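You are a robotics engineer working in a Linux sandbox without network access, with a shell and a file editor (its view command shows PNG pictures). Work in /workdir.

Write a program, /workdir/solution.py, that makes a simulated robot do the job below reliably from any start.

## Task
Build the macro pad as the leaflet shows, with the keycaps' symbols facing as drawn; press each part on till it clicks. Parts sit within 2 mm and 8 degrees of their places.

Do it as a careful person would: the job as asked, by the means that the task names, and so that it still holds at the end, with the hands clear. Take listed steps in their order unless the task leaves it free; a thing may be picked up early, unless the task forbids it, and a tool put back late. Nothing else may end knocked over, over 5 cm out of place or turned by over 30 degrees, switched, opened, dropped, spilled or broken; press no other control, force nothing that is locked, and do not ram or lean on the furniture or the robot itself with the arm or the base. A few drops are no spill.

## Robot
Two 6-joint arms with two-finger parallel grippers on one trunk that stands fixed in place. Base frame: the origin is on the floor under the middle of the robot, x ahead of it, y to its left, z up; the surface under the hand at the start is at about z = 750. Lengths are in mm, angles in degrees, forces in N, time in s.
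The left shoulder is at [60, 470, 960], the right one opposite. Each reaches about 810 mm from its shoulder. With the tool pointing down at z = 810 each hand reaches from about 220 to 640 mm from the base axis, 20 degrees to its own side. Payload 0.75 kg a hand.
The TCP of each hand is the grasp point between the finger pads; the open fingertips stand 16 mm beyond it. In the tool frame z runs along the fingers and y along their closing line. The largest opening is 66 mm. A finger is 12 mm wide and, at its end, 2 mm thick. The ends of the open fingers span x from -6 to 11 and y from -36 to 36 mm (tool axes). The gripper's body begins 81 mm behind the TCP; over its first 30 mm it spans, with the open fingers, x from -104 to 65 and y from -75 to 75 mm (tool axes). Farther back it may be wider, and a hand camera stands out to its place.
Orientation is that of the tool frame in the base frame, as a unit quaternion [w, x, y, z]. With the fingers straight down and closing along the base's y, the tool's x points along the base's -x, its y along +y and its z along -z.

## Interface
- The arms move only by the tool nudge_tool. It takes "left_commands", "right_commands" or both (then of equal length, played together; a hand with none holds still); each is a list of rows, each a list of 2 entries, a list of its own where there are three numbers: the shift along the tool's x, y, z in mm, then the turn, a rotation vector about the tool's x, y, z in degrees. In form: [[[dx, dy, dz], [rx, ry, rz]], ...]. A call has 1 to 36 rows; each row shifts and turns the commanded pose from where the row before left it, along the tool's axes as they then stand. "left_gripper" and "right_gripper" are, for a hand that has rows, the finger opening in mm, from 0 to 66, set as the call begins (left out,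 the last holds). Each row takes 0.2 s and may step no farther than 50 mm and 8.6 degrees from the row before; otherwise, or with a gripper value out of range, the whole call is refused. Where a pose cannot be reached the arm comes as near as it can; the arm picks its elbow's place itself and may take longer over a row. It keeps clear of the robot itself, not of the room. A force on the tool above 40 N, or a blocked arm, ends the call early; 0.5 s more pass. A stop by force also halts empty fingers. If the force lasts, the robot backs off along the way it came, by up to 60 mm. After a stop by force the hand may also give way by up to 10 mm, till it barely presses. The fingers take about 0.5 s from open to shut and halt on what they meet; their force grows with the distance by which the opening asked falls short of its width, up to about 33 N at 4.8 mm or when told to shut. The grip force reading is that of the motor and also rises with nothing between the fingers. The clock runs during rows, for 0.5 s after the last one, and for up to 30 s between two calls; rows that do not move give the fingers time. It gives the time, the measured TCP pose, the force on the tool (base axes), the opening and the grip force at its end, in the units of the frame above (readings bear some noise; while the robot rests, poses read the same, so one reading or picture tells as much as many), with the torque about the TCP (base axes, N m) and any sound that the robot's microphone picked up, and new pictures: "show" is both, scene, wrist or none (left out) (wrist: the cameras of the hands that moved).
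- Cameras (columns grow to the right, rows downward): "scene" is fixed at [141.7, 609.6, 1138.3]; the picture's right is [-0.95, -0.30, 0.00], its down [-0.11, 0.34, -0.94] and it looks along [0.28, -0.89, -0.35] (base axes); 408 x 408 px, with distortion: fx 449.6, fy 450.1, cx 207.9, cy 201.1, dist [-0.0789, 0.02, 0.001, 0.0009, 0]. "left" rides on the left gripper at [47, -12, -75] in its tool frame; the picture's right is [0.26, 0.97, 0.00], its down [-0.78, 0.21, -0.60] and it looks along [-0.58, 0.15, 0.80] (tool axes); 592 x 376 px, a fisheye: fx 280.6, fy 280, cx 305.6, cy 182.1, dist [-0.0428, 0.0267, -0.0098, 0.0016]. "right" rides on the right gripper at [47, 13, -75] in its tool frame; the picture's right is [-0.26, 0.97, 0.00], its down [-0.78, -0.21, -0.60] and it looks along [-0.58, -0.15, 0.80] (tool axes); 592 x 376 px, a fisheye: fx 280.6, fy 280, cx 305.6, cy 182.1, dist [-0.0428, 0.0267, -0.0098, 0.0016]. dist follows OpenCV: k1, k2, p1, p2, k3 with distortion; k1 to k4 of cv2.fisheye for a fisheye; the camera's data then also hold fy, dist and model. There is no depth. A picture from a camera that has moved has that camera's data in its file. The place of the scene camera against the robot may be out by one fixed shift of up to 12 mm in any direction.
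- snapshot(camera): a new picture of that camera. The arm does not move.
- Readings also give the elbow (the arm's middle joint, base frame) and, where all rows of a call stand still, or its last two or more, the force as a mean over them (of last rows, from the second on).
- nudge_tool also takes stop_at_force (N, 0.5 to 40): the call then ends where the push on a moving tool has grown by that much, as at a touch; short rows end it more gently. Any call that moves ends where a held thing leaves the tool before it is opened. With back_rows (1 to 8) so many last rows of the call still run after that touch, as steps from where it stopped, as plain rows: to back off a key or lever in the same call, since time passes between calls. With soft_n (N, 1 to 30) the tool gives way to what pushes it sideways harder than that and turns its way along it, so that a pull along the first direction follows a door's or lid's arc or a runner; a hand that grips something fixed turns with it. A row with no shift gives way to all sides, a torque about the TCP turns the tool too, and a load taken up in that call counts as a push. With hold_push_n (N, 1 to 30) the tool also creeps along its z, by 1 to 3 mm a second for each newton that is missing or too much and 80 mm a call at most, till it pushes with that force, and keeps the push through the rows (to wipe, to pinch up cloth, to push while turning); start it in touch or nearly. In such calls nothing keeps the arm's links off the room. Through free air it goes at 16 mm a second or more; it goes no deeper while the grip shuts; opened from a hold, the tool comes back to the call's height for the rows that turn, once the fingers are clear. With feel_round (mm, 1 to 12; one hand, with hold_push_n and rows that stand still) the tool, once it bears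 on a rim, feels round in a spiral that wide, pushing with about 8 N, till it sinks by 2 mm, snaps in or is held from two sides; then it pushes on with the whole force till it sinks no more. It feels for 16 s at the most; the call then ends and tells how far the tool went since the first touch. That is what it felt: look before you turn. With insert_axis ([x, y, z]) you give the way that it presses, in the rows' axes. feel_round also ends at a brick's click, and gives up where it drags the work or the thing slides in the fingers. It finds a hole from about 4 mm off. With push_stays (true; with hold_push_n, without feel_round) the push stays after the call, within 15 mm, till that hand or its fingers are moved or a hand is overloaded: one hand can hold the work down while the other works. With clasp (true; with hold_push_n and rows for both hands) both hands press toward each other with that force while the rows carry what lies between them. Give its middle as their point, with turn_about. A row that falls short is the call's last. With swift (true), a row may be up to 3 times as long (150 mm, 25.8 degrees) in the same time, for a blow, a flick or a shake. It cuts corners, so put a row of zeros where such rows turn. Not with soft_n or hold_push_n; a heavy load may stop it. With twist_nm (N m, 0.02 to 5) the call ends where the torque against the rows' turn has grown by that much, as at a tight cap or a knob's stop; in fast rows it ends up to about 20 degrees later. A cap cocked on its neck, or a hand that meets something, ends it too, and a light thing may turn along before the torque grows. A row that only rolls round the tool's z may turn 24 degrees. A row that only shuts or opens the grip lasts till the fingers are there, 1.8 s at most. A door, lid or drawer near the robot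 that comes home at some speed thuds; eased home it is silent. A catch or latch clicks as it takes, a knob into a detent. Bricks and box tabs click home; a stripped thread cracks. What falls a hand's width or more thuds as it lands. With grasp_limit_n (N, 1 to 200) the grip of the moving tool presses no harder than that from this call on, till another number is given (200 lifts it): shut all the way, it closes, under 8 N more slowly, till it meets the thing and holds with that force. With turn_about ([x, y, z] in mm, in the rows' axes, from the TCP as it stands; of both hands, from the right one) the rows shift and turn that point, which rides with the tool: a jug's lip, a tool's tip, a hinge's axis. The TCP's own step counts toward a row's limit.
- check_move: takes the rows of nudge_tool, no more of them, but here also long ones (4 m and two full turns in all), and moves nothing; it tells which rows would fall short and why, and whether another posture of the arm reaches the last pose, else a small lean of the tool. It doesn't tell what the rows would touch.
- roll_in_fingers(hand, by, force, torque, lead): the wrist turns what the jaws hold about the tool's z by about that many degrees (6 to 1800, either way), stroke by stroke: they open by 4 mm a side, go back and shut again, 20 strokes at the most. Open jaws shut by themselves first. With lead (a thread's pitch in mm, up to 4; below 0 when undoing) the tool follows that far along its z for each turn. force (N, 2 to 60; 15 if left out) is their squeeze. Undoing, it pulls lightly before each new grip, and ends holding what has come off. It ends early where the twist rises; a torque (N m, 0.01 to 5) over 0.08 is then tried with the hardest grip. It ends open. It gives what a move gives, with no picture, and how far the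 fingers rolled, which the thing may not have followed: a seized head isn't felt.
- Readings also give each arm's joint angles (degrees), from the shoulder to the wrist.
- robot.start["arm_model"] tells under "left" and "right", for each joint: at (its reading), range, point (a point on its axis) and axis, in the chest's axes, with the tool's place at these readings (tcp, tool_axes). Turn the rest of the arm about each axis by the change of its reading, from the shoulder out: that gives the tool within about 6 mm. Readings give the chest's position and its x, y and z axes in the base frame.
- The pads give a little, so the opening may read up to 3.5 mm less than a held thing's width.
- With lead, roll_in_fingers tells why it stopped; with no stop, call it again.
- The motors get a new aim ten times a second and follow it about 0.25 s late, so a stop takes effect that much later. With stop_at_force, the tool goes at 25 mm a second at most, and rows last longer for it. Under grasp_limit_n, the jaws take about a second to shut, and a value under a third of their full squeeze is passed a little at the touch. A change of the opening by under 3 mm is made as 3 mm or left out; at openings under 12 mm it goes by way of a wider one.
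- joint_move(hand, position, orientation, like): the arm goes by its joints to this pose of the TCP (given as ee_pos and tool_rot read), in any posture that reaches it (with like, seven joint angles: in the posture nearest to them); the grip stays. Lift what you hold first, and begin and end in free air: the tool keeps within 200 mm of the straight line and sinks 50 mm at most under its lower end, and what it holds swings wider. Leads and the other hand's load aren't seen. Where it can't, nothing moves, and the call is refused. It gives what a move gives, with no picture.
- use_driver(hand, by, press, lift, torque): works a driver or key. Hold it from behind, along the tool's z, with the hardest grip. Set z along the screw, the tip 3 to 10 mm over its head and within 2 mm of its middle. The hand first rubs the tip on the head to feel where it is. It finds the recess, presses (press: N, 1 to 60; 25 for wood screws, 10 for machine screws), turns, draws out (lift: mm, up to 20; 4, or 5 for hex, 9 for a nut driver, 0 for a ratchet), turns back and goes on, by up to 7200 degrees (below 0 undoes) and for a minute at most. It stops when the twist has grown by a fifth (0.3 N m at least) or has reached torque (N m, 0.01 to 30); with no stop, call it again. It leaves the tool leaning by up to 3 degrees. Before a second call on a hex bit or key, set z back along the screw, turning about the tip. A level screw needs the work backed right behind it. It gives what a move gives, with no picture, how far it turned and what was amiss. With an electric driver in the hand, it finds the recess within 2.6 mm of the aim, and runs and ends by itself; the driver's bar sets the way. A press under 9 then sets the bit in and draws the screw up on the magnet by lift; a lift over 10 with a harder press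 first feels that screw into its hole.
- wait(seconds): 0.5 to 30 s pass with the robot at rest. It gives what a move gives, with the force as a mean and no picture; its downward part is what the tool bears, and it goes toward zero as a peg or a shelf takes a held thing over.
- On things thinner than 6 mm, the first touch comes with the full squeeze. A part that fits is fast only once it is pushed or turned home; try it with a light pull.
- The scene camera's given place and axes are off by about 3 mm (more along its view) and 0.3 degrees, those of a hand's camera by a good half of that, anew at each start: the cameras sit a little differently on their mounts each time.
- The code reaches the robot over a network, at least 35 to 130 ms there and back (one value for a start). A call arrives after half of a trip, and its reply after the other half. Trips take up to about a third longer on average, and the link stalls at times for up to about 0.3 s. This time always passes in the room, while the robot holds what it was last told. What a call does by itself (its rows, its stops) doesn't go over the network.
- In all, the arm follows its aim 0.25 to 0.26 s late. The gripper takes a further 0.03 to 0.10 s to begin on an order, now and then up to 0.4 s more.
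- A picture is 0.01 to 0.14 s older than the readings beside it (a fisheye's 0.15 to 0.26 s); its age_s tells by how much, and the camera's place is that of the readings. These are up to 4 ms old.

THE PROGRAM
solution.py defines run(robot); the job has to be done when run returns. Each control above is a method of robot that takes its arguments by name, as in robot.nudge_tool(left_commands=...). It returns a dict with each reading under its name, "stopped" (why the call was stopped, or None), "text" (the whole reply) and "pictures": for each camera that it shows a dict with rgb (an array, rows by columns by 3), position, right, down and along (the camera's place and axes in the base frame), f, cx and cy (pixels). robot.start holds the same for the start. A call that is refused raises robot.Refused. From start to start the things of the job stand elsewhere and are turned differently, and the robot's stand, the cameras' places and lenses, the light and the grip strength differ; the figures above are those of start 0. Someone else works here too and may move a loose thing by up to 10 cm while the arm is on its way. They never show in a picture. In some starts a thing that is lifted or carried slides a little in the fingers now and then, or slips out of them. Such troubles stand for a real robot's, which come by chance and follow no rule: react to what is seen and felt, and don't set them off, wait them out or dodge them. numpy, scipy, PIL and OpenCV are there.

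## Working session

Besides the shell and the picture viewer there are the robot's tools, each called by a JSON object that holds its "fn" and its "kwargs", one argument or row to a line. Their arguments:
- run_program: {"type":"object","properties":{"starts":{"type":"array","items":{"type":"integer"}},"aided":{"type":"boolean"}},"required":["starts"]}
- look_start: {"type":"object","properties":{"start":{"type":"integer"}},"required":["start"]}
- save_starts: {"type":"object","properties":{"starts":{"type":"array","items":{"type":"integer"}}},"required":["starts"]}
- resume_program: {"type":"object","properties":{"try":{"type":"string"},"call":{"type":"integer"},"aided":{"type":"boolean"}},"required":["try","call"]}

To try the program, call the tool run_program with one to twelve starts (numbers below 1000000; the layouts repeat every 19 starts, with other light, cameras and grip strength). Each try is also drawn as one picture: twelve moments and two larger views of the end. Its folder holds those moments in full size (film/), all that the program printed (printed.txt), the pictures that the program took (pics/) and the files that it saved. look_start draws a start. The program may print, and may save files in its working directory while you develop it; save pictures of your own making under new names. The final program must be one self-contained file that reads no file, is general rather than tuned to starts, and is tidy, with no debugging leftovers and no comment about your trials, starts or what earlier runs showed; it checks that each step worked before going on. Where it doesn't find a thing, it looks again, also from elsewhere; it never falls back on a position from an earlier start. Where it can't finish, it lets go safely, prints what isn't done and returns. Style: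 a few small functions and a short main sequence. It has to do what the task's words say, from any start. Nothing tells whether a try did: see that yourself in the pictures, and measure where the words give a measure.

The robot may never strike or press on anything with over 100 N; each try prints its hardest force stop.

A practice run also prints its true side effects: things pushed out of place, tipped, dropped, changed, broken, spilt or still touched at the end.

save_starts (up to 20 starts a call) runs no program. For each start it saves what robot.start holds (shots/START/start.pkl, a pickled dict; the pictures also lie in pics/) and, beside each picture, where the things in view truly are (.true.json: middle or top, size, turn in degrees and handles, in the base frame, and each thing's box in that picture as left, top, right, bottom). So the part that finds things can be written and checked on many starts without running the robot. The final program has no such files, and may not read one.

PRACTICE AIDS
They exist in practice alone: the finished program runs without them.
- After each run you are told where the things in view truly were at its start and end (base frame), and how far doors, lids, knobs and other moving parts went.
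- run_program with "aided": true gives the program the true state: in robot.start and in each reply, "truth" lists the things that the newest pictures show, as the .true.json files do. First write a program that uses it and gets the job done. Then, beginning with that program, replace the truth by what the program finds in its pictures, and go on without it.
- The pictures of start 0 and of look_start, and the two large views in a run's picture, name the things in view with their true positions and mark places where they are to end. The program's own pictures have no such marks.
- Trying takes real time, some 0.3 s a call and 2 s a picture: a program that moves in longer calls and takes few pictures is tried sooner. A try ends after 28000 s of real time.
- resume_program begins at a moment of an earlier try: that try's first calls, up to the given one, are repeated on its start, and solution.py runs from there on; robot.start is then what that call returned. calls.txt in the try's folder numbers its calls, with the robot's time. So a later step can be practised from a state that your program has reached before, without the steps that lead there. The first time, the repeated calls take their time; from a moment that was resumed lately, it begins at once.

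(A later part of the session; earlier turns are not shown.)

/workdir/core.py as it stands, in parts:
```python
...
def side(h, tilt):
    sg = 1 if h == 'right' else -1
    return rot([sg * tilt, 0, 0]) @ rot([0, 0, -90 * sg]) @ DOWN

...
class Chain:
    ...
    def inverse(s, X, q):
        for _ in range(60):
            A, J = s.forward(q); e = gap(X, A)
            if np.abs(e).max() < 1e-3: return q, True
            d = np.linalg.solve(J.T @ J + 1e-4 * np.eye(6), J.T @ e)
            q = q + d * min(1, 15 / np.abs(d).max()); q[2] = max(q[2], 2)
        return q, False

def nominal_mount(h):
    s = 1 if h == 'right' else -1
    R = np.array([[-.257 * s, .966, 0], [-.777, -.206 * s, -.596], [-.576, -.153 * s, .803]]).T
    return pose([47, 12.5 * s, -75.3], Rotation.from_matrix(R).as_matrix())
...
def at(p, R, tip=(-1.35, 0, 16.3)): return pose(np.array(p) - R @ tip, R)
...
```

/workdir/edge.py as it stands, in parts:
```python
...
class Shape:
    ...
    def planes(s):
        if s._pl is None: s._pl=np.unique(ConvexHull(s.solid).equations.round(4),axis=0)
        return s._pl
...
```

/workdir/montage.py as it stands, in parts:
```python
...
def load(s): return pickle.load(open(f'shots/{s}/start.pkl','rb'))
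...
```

```bash
cd /workdir && cat > main.py <<'E'
"""Builds the macro pad: switches, keycaps, display and knobs, in the leaflet's order.

Everything is found with the hand cameras, first by colour and then by fitting its edges.
The same edge fit tells how far a hand truly is from its reading. Poses are 4 x 4 matrices in
the base frame; lengths are in mm and angles in degrees.
"""
from dataclasses import dataclass

import cv2
import numpy as np
from numpy.linalg import inv, norm
from scipy.spatial import ConvexHull
from scipy.spatial.transform import Rotation


class Trouble(Exception):
    """A step did not work."""


# ---------------------------------------------------------------------------------- geometry

UP = np.array([0., 0, 1])
DOWN = np.diag([-1., 1, -1])


def rot(vector):
    return cv2.Rodrigues(np.radians(np.asarray(vector, float)))[0]


def pose(place=(0, 0, 0), axes=np.eye(3)):
    M = np.eye(4)
    M[:3, :3], M[:3, 3] = axes, place
    return M


def twist(six):
    return pose(six[:3], rot(six[3:]))


def apply(M, points):
    return np.asarray(points, float) @ M[:3, :3].T + M[:3, 3]


def shifted(M, by):
    return pose(M[:3, 3] + by, M[:3, :3])


def gap(A, B=np.eye(4)):
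    """The shift and the turn that take pose B to pose A."""
    turn = Rotation.from_matrix(A[:3, :3] @ B[:3, :3].T).as_rotvec(degrees=True)
    return np.r_[A[:3, 3] - B[:3, 3], turn]


def nudged(M, six):
    return pose(M[:3, 3] + six[:3], rot(six[3:]) @ M[:3, :3])


def yaw_of(M):
    return np.degrees(np.arctan2(M[1, 0], M[0, 0]))


def upright(place, yaw):
    return pose(place, rot(yaw * UP))


def wrapped(angle, period=360):
    return (angle + period / 2) % period - period / 2


def box(length, width, z, corner=0., at=(0, 0)):
    """The outline of a level rectangle, with rounded corners if asked."""
    points = []
    for k, signs in enumerate([(1, 1), (-1, 1), (-1, -1), (1, -1)]):
        centre = at + np.multiply(signs, [length / 2 - corner, width / 2 - corner])
        for t in np.radians(90 * k + np.linspace(0, 90, 4 if corner else 1)):
            points.append([*(centre + corner * np.array([np.cos(t), np.sin(t)])), z])
    return np.array(points)


def circle(diameter, z, count=24):
    t = np.arange(count) * 2 * np.pi / count
    return np.c_[diameter / 2 * np.cos(t), diameter / 2 * np.sin(t), np.full(count, z)]


def sides(*outlines):
    return [pair for o in outlines for pair in zip(o, np.roll(o, -1, 0))]


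# ------------------------------------------------------------------------------------ models

class Shape:
    """A convex body with some sharp lines on it."""

    def __init__(self, solid, lines=(), silhouette=True):
        self.solid, self.silhouette = np.vstack(solid), silhouette
        self.lines = np.reshape(lines, (-1, 2, 3))
        self.planes = np.unique(ConvexHull(self.solid).equations.round(4), axis=0)
        self.middle = (self.solid.max(0) + self.solid.min(0)) / 2
        self.radius = norm(self.solid - self.middle, axis=1).max()

    def edges(self, eye):
        """The segments that show as edges from the eye."""
        if not self.silhouette:
            return self.lines
        rays, ahead = self.solid - eye, self.middle - eye
        across = np.cross(ahead, [1, .1, .01])
        flat = np.c_[rays @ across, rays @ np.cross(ahead, across) / norm(ahead)]
        flat *= 1000 / (rays @ ahead)[:, None]
        rim = cv2.convexHull(flat.astype(np.float32), returnPoints=False).ravel()
        return np.vstack([self.lines, sides(self.solid[rim])])

    def hides(self, eye, points, margin):
        outside = self.planes[:, :3] @ eye + self.planes[:, 3] - margin
        slope = (points - eye) @ self.planes[:, :3].T
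        crossing = -outside / np.where(np.abs(slope) < 1e-9, 1e-9, slope)
        enter = np.where(slope < 0, crossing, 0).max(1).clip(0)
        return enter < np.where(slope >= 0, crossing, 1).min(1).clip(None, 1)


@dataclass(eq=False)
class Kind:
    """How a thing looks and, for a part, how it is held and fitted. Its origin is at its foot."""
    name: str
    shape: Shape
    colour: tuple = ()      # hue, saturation and brightness, against the grey mat
    patches: tuple = ()     # where it has that colour
    yaws: tuple = (0,)      # the turns to try in a search
    symmetry: float = 90    # the turn after which it is the same again; 0 if it is round
    rest: float = 0         # height of the foot over the mat while it lies ready
    grip: float = 0         # height of the fingertips over the foot
    width: float = 0        # the opening that holds it
    seat: float = 0         # height of the foot over the pad's top when it is home
    hover: float = 0        # height over that from which it is pressed on


@dataclass(eq=False)
class Thing:
    kind: Kind
    at: np.ndarray
    margin: float = .7

    @property
    def place(self):
        return self.at[:3, 3]


def keycap(name, colour, symmetry, *symbol):
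    solid = [box(17.8, 17.8, 0, 2.2), box(17.8, 17.8, 4.8, 2.2), box(14.5, 14.5, 11.7, 2.2)]
    marks = [np.c_[np.array(s)[:, :2], np.full(len(s), 11.7)] for s in symbol]
    return Kind(name + ' keycap', Shape(solid, sides(*marks)), colour, [box(16, 16, 9)],
                (0, 30, -30), symmetry, grip=2, width=16.6, seat=6, hover=6)


def arrows(way):
    return [[(3.77, way * y), (-3.77, way * y), (0, way * (y - 4.27))] for y in (4.27, 0)]


def knob(name, colour, diameter, height):
    solid = [circle(diameter, 0), circle(diameter, height - .7), circle(diameter - 1.4, height)]
    return Kind(name + ' knob', Shape(solid), colour, [circle(diameter, height)], symmetry=0,
                grip=7, width=diameter - .3, seat=3, hover=13)


PAD_HEIGHT = 17.8
HOLES = [(x, 23.5 + 19.05 * (k - 1.5)) for x in (6, -37) for k in range(4)]
SLOT = (42, 23.5)
SHAFTS = [(22, -47), (-29, -47)]
RAIL_Y, RAIL_WIDTH = 244, 12
RAILS = [box(230, RAIL_WIDTH, 13.5, at=(0, y)) for y in (RAIL_Y, -RAIL_Y)]
PLUS = [p for x, y in [(1, 1), (-1, 1), (-1, -1), (1, -1)]
        for p in [(3.5 * x, .84 * y), (.84 * x, .84 * y), (.84 * x, 3.5 * y)][::x * y]]

BOARD = Kind('board', Shape([box(230, 500, -2), box(230, 500, -8)],
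                            sides(*RAILS) + sides(box(230, 470, -2))[1::2], False),
             (33, .45, 1.8), RAILS, range(-30, 31, 5))
PAD = Kind('pad', Shape([box(114, 150, -1.5, 5.7), box(114, 150, -15, 5.7)],
                        sides(box(114, 150, 0, 5.7), box(3.8, 13.1, 0, at=SLOT),
                              *[box(14.45, 14.45, 0, at=h) for h in HOLES]), False),
           (223, .38, .75), [box(114, 150, 0)], range(-40, 41, 10), rest=PAD_HEIGHT)
SWITCH = Kind('switch', Shape([box(15.4, 15.4, 7.9), box(15.4, 15.4, 9.3), box(11.75, 11.75, 14.6)],
                              sides(box(6.4, 6.4, 14.6))),
              (5, .68, 1.5), [box(6.4, 6.4, 15)], (0, 30, -30),
              rest=1, grip=9.5, width=12.9, seat=-7.9, hover=6.5)
KEYCAPS = [  # in the order of HOLES: the back row, then the front row, each from the right
    keycap('green', (114, .54, 1.2), 360, [(3.3, 2.64), (-3.3, 2.64), (0, -4.23)]),
    keycap('yellow', (45, .74, 2.2), 180, *[box(6.1, 1.84, 0, at=(0, y)) for y in (1.75, -1.75)]),
    keycap('orange', (23, .77, 2.1), 90, box(6.06, 6.06, 0)),
    keycap('red', (2, .75, 1.6), 90, circle(6.64, 0, 16)),
    keycap('white', (29, .1, 2.2), 90, PLUS),
    keycap('purple', (276, .51, 1.4), 180, box(2.15, 7.54, 0)),
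    keycap('blue', (227, .58, 1.6), 360, *arrows(1)),
    keycap('teal', (173, .58, 1.4), 360, *arrows(-1))]
DISPLAY = Kind('display', Shape([box(14.8, 45, 16.3), box(14.8, 45, 6.3)], sides(box(11.9, 40, 16.3))),
               (218, .08, .45), [box(14.8, 45, 16.3)], (0, 15, -15, 30, -30, 45, -45, 60, -60, 75, -75, 90),
               180, grip=12.3, width=15.6, seat=-6.3, hover=9)
KNOBS = [knob('small', (39, .68, 1.9), 18.8, 17), knob('large', (28, .04, 2.3), 28.7, 17.4)]
STEPS = ([(SWITCH, hole) for hole in HOLES] + list(zip(KEYCAPS, HOLES))
         + [(DISPLAY, SLOT)] + list(zip(KNOBS, SHAFTS)))

# A shut finger in the tool frame: its blade, its knuckle, and the edges that the camera sees.
TIP = np.array([-1.35, 0, 16.3])
BLADE = np.array([TIP, [8, 0, 16.4], [-1.35, 3, 16.3], [8, 3, 16.6],
                  [-27, 7, -56], [-27, 30, -56], [19, 5, -38], [19.3, 25.5, -38]])
KNUCKLE = np.array([[x, y, z] for y in (4.5, 40) for x, z in
                    [(-27, -80), (-27, -56), (19, -36), (28, -42), (33, -54), (30, -80)]])
FINGER_LINES = np.array([[[-24.93, 6.41, -49.7], [-1.35, -.1, 16.3]], [[-1.35, -.1, 16.3], [8, 0, 16.4]],
                         [[8.07, 3, 16.6], [18.1, 23.08, -32.3]]])
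FINGERS = [(way, Kind('finger', Shape([body * [1, way, 1]]))) for way in (1, -1) for body in (BLADE, KNUCKLE)]
WRIST, BRACKET = np.array([0, 0, -200]), np.array([-104, 0, -81])


# ------------------------------------------------------------------------------------ vision

NEAR, WIDE = (8, 5, 3, 2), (24, 16, 10, 7, 5, 3, 2)     # how far edges are sought, round by round, px
LEVEL = (3, 3, .01, .01, .01, 6)                        # the freedom of a thing that lies level
GOOD, FAIR = .75, .55                                   # shares of a model's edges that were found


class View:
    """One picture of a hand camera, with the camera's pose and the things that block its sight."""

    def __init__(self, picture, at, blockers=()):
        self.rgb, self.at, self.blockers = picture['rgb'], at, list(blockers)
        self.focal = np.array([picture['f'], picture['fy']])
        self.centre = np.array([picture['cx'], picture['cy']])
        self.bend = [*picture['dist'][::-1], 1]
        tones = np.sqrt(self.rgb.astype(np.float32) + 4) * 16
        grey = tones.mean(2, keepdims=True)
        self.tones = cv2.GaussianBlur(grey + 2 * (tones - grey), (0, 0), .7)

    def project(self, points):
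        p = apply(inv(self.at), points)
        radius = np.hypot(p[..., :1], p[..., 1:2]) + 1e-9
        angle = np.arctan2(radius, p[..., 2:])
        return self.centre + self.focal * p[..., :2] * angle * np.polyval(self.bend, angle ** 2) / radius

    def shows(self, points, covers):
        """Which points are in the picture and behind none of the covers."""
        uv, eye = self.project(points), self.at[:3, 3]
        shown = (uv > 4).all(1) & (uv < np.array(self.rgb.shape[1::-1]) - 5).all(1)
        shown &= norm(uv - self.centre, axis=1) < 270
        rays = (points - eye) / norm(points - eye, axis=1, keepdims=True)
        for cover in covers:
            shape, into = cover.kind.shape, inv(cover.at)
            near = shown & (norm(np.cross(rays, apply(cover.at, shape.middle) - eye), axis=1) < shape.radius + 2)
            if near.any():
                shown[near] = ~shape.hides(apply(into, eye), apply(into, points[near]), cover.margin)
        return shown

    def samples(self, things, others):
        """Points along the visible edges of the things, and the edges' directions there."""
        found = [np.zeros((0, 6))]
        for thing in things:
            edges = apply(thing.at, thing.kind.shape.edges(apply(inv(thing.at), self.at[:3, 3])))
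            pixels = norm(np.diff(self.project(edges), axis=1)[:, 0], axis=1)
            counts = np.maximum(pixels // 2.5, pixels > 1.2).clip(0, 60).astype(int)
            which = np.repeat(np.arange(len(edges)), counts)
            share = (np.arange(len(which)) - (counts.cumsum() - counts)[which] + .5) / counts[which]
            along = edges[which, 1] - edges[which, 0]
            points = edges[which, 0] + along * share[:, None]
            shown = self.shows(points, self.blockers + [t for t in things + others if t is not thing])
            found.append(np.c_[points, along / norm(along, axis=1, keepdims=True)][shown])
        return np.hsplit(np.vstack(found), 2)

    def seek(self, uv, normals, reach):
        """How far along each normal the nearest clear edge lies, and how clear it is."""
        steps = np.arange(-reach - 1.5, reach + 1.6, .5)
        line = uv[:, None] + steps[:, None] * normals[:, None]
        aside = normals[:, None, ::-1] * [1, -1]
        profile = sum(cv2.remap(self.tones, (line + k * aside).astype(np.float32), None, cv2.INTER_LINEAR)
                      for k in (-1, 0, 1)) / 3
        slope, steps = norm(profile[:, 2:] - profile[:, :-2], axis=2), steps[2:-2]
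        peak = (slope[:, 1:-1] >= slope[:, :-2]) & (slope[:, 1:-1] > slope[:, 2:])
        score = peak * slope[:, 1:-1].clip(0, 25) ** .7 * np.exp(-.5 * (steps / (.6 * reach)) ** 2)
        rows, best = np.arange(len(uv)), score.argmax(1)
        a, b, c = (slope[rows, best + k] for k in range(3))
        offset = steps[best] + np.clip(.25 * (a - c) / np.minimum(a - 2 * b + c, -1e-6), -.5, .5)
        return offset, (peak[rows, best] & (b > 3)) * np.minimum(b / 12, 1)

    def align(self, things, frame, freedom, reaches=NEAR, others=(), start=np.zeros(6)):
        """Moves the things as one onto their edges in the picture; freedom is how far they may well be
        off along and about the frame's axes. Gives the share of edges that match, and the move."""
        def move(x):
            return frame @ twist(x) @ inv(frame)

        def miss(x):
            return ((self.project(apply(move(x), points)) - uv) * normals).sum(1) - offset

        x, prior = np.array(start, float), np.diag(1 / np.square(freedom))
        for reach in reaches:
            points, along = self.samples([Thing(t.kind, move(x) @ t.at) for t in things], list(others))
            if len(points) < 15:
                return 0, np.eye(4)
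            uv = self.project(points)
            normals = (self.project(points + .1 * along) - uv)[:, ::-1] * [1, -1]
            normals /= norm(normals, axis=1, keepdims=True) + 1e-9
            offset, clarity = self.seek(uv, normals, reach)
            points = apply(inv(move(x)), points)
            rest = miss(x)
            J = np.transpose([(miss(x + .01 * e) - rest) / .01 for e in np.eye(6)])
            for _ in range(4):
                weight = clarity ** 2 / (1 + (4 * rest / reach) ** 2) / (.5 + reach / 5) ** 2
                step = -np.linalg.solve(J.T @ (J * weight[:, None]) + prior, J.T @ (weight * rest) + prior @ x)
                x, rest = x + step, rest + J @ step
        return np.mean((np.abs(rest) < .7) & (clarity > 0)), move(x)

    def best_fit(self, things, frame, freedom, starts, reaches=NEAR, others=()):
        """Aligns from one start after the other, till the match is good."""
        best = 0, np.eye(4)
        for start in starts:
            best = max(best, self.align(things, frame, freedom, reaches, others, start), key=lambda fit: fit[0])
            if best[0] > GOOD:
                break
        return best

    def grey(self, board):
        """The colour of the mat or, while that is not found, of the picture's middle tones."""
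        if board:
            grid = np.mgrid[-100:101:8, -230:231:8, 0:1].reshape(3, -1).T
            points = apply(board.at, grid)
            uv = self.project(points[self.shows(points, self.blockers)]).round().astype(int)
            if len(uv) > 30:
                return np.median(self.rgb[uv[:, 1], uv[:, 0]], axis=0) + 1
        pixels = self.rgb[::4, ::4].reshape(-1, 3)
        brightness = pixels.sum(1)
        low, high = np.percentile(brightness, [55, 85])
        return np.median(pixels[(brightness >= low) & (brightness <= high)], axis=0) + 1

    def candidates(self, kind, floor, grey, cell=1.5, half=220):
        """Places where a patch of the kind's colour and size stands out, the best first."""
        z = floor + kind.rest
        corner = self.at[:2, 3] + self.at[:2, 2] * (self.at[2, 3] - z) / 2 - cell * half
        xy = corner + cell * np.mgrid[:2 * half, :2 * half].transpose(1, 2, 0)
        uv = self.project(np.dstack([xy, np.full(xy.shape[:2], z + kind.patches[0][0, 2])]))
        flat = cv2.remap(self.rgb, uv.astype(np.float32), None, cv2.INTER_LINEAR)
        hue, saturation, value = cv2.split(cv2.cvtColor(((flat + 1) / grey).astype(np.float32), cv2.COLOR_RGB2HSV))
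        h, s, v = kind.colour
        alike = np.exp(-.5 * ((wrapped(hue - h) * s / 6) ** 2 + ((saturation - s) / .16) ** 2
                              + (np.log(value / v) / .45) ** 2))
        found = []
        for yaw in kind.yaws:
            score = cv2.filter2D(alike, -1, stencil(kind, yaw, cell), borderType=cv2.BORDER_CONSTANT)
            peaks = (score == cv2.dilate(score, np.ones((9, 9)))) & (score > .1)
            found += [(s, upright([*p, z], yaw)) for s, p in zip(score[peaks], xy[peaks])]
        return [Thing(kind, at) for _, at in sorted(found, key=lambda f: -f[0])]


def stencil(kind, yaw, cell):
    """A filter for the mean over the kind's patches less the mean over a band around them."""
    outlines = [(p @ rot(yaw * UP).T)[:, 1::-1] / cell for p in kind.patches]
    half = int(np.abs(outlines).max()) + 6
    inside = np.zeros((2 * half + 1,) * 2, np.uint8)
    cv2.fillPoly(inside, [(o + half).round().astype(np.int32) for o in outlines], 1)
    band = cv2.dilate(inside, np.ones((9, 9))) - cv2.dilate(inside, np.ones((3, 3)))
    return inside / inside.sum() - band / band.sum()
E
cat > t11.py <<'E'
from main import *
import pickle,time,glob
np.set_printoptions(suppress=True, precision=2, linewidth=200)
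cv2.setNumThreads(1)
from core import nominal_mount,world0
from scipy.spatial.transform import Rotation
def fingers(X,op): return [Thing(k,X@pose([0,w*op/2,0]),.5) for w,k in FINGERS]
OFF={0:(0,0),11:(0,0),14:(0,0),1:(150,50),10:(150,50),2:(100,0),4:(100,0),3:(50,-49),5:(50,0),6:(0,-49),7:(0,101),8:(0,50),9:(50,50),17:(50,50),12:(50,100),13:(150,0),15:(100,100),16:(0,150),18:(-50,50)}
def findpad(v):
    best=0,None;C=v.candidates(PAD,758,v.grey(None))
    for i,t in enumerate(C[:8]):
        q,D=v.align([t],t.at,(10,10,10,4,4,6),WIDE)
        if q>best[0]: best=q,D@t.at,i,len(v.samples([Thing(PAD,D@t.at)],[])[0])
        if q>GOOD: break
    return best
if __name__=='__main__':
  for i in range(19):
    s=pickle.load(open(f'shots/{i}/start.pkl','rb'));out=[]
    for h in ('left','right'):
        X=pose(s[h+'_ee_pos'],Rotation.from_quat(np.roll(s[h+'_tool_rot'],-1)).as_matrix())
        v=View(s['pictures'][h],X@nominal_mount(h),fingers(X,66));t=time.time();b=findpad(v)
        out.append((round(float(b[0]),2),None if b[1] is None else gap(b[1],pose(np.r_[OFF[i],0]+[395,-90,775.8])).round().tolist(),b[2:],round(time.time()-t,1)))
    print(i,out)
  for o in pickle.load(open('ds.pkl','rb')):
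    if o['tag'] in('B','A66'):
        v=View(o['pic'],o['X']@nominal_mount(o['h']),fingers(o['X'],o['open']));b=findpad(v)
        print(o['run'],o['h'],o['tag'],round(float(b[0]),2),None if b[1] is None else gap(b[1],pose(o['d']+[395,-90,775.8])).round().tolist(),b[2:])
E
python3 t11.py
```

```text
0 [(0.91, [-6.0, 0.0, -3.0, 2.0, -1.0, -3.0], (0, 247), 0.1), (0.7, [0.0, -13.0, 10.0, -4.0, 4.0, -1.0], (1, 263), 0.2)]
1 [(0.39, [-87.0, 440.0, 19.0, 9.0, 4.0, 5.0], (6, 176), 0.2), (0.26, [-7.0, -72.0, 11.0, -2.0, 2.0, 1.0], (6, 224), 0.2)]
2 [(0.76, [-0.0, 438.0, 8.0, 1.0, -7.0, -6.0], (2, 42), 0.1), (0.87, [-1.0, -33.0, 7.0, 0.0, 3.0, -3.0], (0, 90), 0.1)]
3 [(0.38, [-17.0, -18.0, 19.0, -3.0, -2.0, 4.0], (6, 174), 0.2), (0.98, [12.0, 2.0, 2.0, 0.0, -1.0, -3.0], (0, 244), 0.1)]
4 [(0.37, [-93.0, 442.0, 12.0, 8.0, 6.0, 4.0], (1, 178), 0.1), (0.62, [3.0, -5.0, 22.0, -1.0, 2.0, -1.0], (6, 127), 0.2)]
5 [(0.84, [-4.0, -12.0, 17.0, 0.0, -2.0, -1.0], (0, 134), 0.1), (0.91, [-3.0, 8.0, 3.0, -0.0, -3.0, 3.0], (1, 201), 0.1)]
6 [(0.88, [-6.0, 10.0, 0.0, 2.0, 3.0, 2.0], (0, 268), 0.1), (0.96, [1.0, -7.0, -5.0, -1.0, 0.0, -0.0], (5, 134), 0.2)]
7 [(0.88, [-5.0, -8.0, 8.0, -1.0, 2.0, 1.0], (0, 221), 0.1), (0.99, [10.0, -18.0, -5.0, -2.0, 1.0, -4.0], (0, 219), 0.1)]
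8 [(0.91, [-7.0, 17.0, -7.0, 3.0, 2.0, 0.0], (0, 206), 0.1), (0.9, [1.0, 13.0, 7.0, 1.0, -2.0, 1.0], (0, 206), 0.1)]
9 [(0.85, [-19.0, -1.0, 13.0, -3.0, 8.0, 3.0], (0, 234), 0.1), (0.96, [-8.0, -2.0, -2.0, -2.0, 0.0, 4.0], (1, 286), 0.1)]
10 [(0.79, [-43.0, -8.0, 6.0, 3.0, -3.0, -7.0], (6, 95), 0.2), (0.78, [-20.0, 8.0, 22.0, 3.0, 3.0, -1.0], (2, 133), 0.1)]
11 [(0.82, [-5.0, 15.0, 2.0, 4.0, -1.0, 1.0], (1, 136), 0.1), (0.99, [-1.0, 18.0, 10.0, 3.0, 1.0, -2.0], (6, 148), 0.2)]
12 [(0.84, [3.0, 2.0, 3.0, 3.0, -3.0, -2.0], (0, 167), 0.1), (0.91, [2.0, 8.0, 6.0, 1.0, -3.0, 1.0], (0, 151), 0.1)]
13 [(0.0, None, (), 0.1), (0.84, [-32.0, -3.0, 13.0, 0.0, 6.0, 0.0], (0, 147), 0.1)]
14 [(0.89, [10.0, 1.0, 2.0, 1.0, -0.0, 3.0], (0, 223), 0.1), (0.97, [6.0, -6.0, -4.0, -1.0, -0.0, -3.0], (0, 286), 0.1)]
15 [(0.78, [-0.0, 14.0, -6.0, 3.0, 0.0, 0.0], (1, 113), 0.1), (0.76, [-14.0, -17.0, 10.0, 2.0, 2.0, -1.0], (5, 105), 0.2)]
16 [(0.85, [-4.0, 15.0, -7.0, 2.0, 1.0, -3.0], (0, 178), 0.1), (0.95, [4.0, -2.0, 0.0, -1.0, -1.0, -0.0], (0, 309), 0.1)]
17 [(0.77, [14.0, 10.0, 3.0, 2.0, -1.0, 3.0], (0, 116), 0.1), (0.73, [-4.0, -27.0, 9.0, -5.0, 4.0, -3.0], (2, 235), 0.2)]
18 [(0.77, [6.0, -2.0, 9.0, 1.0, -0.0, 4.0], (2, 94), 0.1), (0.99, [3.0, -23.0, -8.0, -4.0, -0.0, 4.0], (1, 285), 0.1)]
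024_start0 left B 0.97 [1.0, -0.0, -6.0, 1.0, -3.0, -4.0] (0, 382)
024_start0 left A66 0.0 None ()
024_start0 right B 1.0 [-3.0, -4.0, -5.0, -1.0, -0.0, 1.0] (0, 365)
024_start0 right A66 0.99 [-2.0, -6.0, -6.0, -2.0, -0.0, 1.0] (0, 351)
024_start1 left B 0.92 [4.0, 5.0, -3.0, -1.0, 1.0, 3.0] (0, 278)
024_start1 left A66 0.19 [13.0, 88.0, 6.0, 1.0, 3.0, -22.0] (2, 245)
024_start1 right B 0.99 [-3.0, 2.0, -5.0, -2.0, -2.0, 3.0] (0, 291)
024_start1 right A66 0.7 [-11.0, -10.0, 11.0, -0.0, 5.0, 4.0] (6, 160)
024_start13 left B 0.75 [-1.0, 13.0, -3.0, 0.0, -0.0, 0.0] (0, 257)
024_start13 left A66 0.0 None ()
024_start13 right B 0.98 [-1.0, 3.0, 6.0, 2.0, 1.0, 0.0] (0, 255)
024_start13 right A66 0.98 [-4.0, 6.0, 4.0, 2.0, 1.0, 1.0] (0, 235)
024_start15 left B 0.98 [-5.0, 4.0, -7.0, 2.0, 1.0, -1.0] (0, 361)
024_start15 left A66 0.96 [-8.0, 4.0, -11.0, 2.0, 1.0, -1.0] (7, 215)
024_start15 right B 0.99 [-3.0, 1.0, 3.0, 1.0, 1.0, -2.0] (0, 348)
024_start15 right A66 0.21 [-0.0, -41.0, 10.0, -2.0, 3.0, 25.0] (2, 173)
024_start16 left B 0.97 [-2.0, 4.0, -7.0, 2.0, -3.0, -4.0] (0, 390)
024_start16 left A66 0.97 [1.0, 9.0, -9.0, 2.0, -3.0, -3.0] (0, 325)
024_start16 right B 0.99 [0.0, -1.0, -2.0, -0.0, -0.0, 1.0] (0, 364)
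024_start16 right A66 0.63 [211.0, -124.0, -15.0, -0.0, -6.0, 8.0] (1, 212)
024_start18 left B 0.94 [2.0, -3.0, 1.0, -0.0, 2.0, 3.0] (0, 378)
024_start18 left A66 0.28 [-4.0, 55.0, -10.0, 2.0, 3.0, 2.0] (4, 255)
024_start18 right B 1.0 [-9.0, -6.0, -10.0, -3.0, -1.0, 6.0] (0, 373)
024_start18 right A66 0.99 [-12.0, -18.0, -13.0, -4.0, -1.0, 5.0] (0, 303)
024_start3 left B 0.92 [4.0, -14.0, 9.0, -3.0, 1.0, 4.0] (0, 365)
024_start3 left A66 0.0 None ()
024_start3 right B 0.99 [4.0, 1.0, 1.0, 0.0, 0.0, -3.0] (0, 346)
024_start3 right A66 0.99 [1.0, 1.0, 2.0, -0.0, -0.0, -3.0] (0, 341)
024_start6 left B 0.97 [-1.0, 4.0, 1.0, 0.0, 3.0, 1.0] (0, 386)
024_start6 left A66 0.0 None ()
024_start6 right B 0.98 [-2.0, 1.0, -2.0, -0.0, 0.0, 0.0] (0, 345)
024_start6 right A66 0.61 [-1.0, -3.0, 11.0, -3.0, -7.0, 1.0] (3, 371)/workdir/main.py:339: RuntimeWarning: divide by zero encountered in log
  + (np.log(value / v) / .45) ** 2))
```

```bash
cd /workdir && cat > t12.py <<'E'
from core import *
import pickle
st=pickle.load(open('shots/0/start.pkl','rb'));c=Chain(st['arm_model']['left'])
for tilt,sw,z in ((30,0,760),(30,0,777),(30,0,784),(34,20,765),(34,20,786),(30,0,835),(30,0,880)):
  out=[]
  q=np.array([44.49,56.28,55.71,28.01,49.5,119.52])
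  for x in range(440,560,8):
    X=at([x,-30-sw,z],rot([0,0,sw])@side('left',tilt));q,ok=c.inverse(X,q)
    if not ok: break
    out.append((round(norm(apply(X,[0,0,-200])[:2]-[60,470])),round(q[1])))
  print(tilt,z,out,q)
E
python3 t12.py
```

```text
30 760 [(547, 55), (552, 56), (558, 57), (564, 59), (569, 60), (575, 62), (581, 64), (587, 66), (593, 68), (599, 71), (605, 77)] [ 40.02  77.07  17.    24.25  67.43 124.38]
30 777 [(547, 53), (552, 54), (558, 56), (564, 57), (569, 59), (575, 60), (581, 62), (587, 64), (593, 67), (599, 70), (605, 75)] [ 40.02  75.37  17.21  24.01  68.79 125.02]
30 784 [(547, 52), (552, 54), (558, 55), (564, 56), (569, 58), (575, 60), (581, 61), (587, 63), (593, 66), (599, 69), (605, 75)] [ 40.02  74.82  17.    23.9   69.49 125.35]
34 765 [(530, 52), (535, 53), (540, 54), (546, 55), (551, 56), (556, 57), (562, 59), (567, 60), (573, 62), (579, 63), (584, 65), (590, 67), (596, 70), (602, 74)] [ 42.09  78.86  13.95  17.94  57.65 146.46]
34 786 [(530, 49), (535, 51), (540, 52), (546, 53), (551, 54), (556, 55), (562, 56), (567, 58), (573, 59), (579, 61), (584, 63), (590, 65), (596, 68), (602, 72)] [ 42.1   71.26  25.33  18.56  53.87 145.2 ]
30 835 [(547, 48), (552, 49), (558, 51), (564, 52), (569, 54), (575, 55), (581, 57), (587, 60), (593, 63), (599, 67)] [ 40.51  71.22  14.53  23.1   74.91 128.26]
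30 880 [(547, 45), (552, 46), (558, 48), (564, 49), (569, 51), (575, 53), (581, 56), (587, 59), (593, 63)] [ 41.01  75.39   2.    21.99  86.48 133.77]
```

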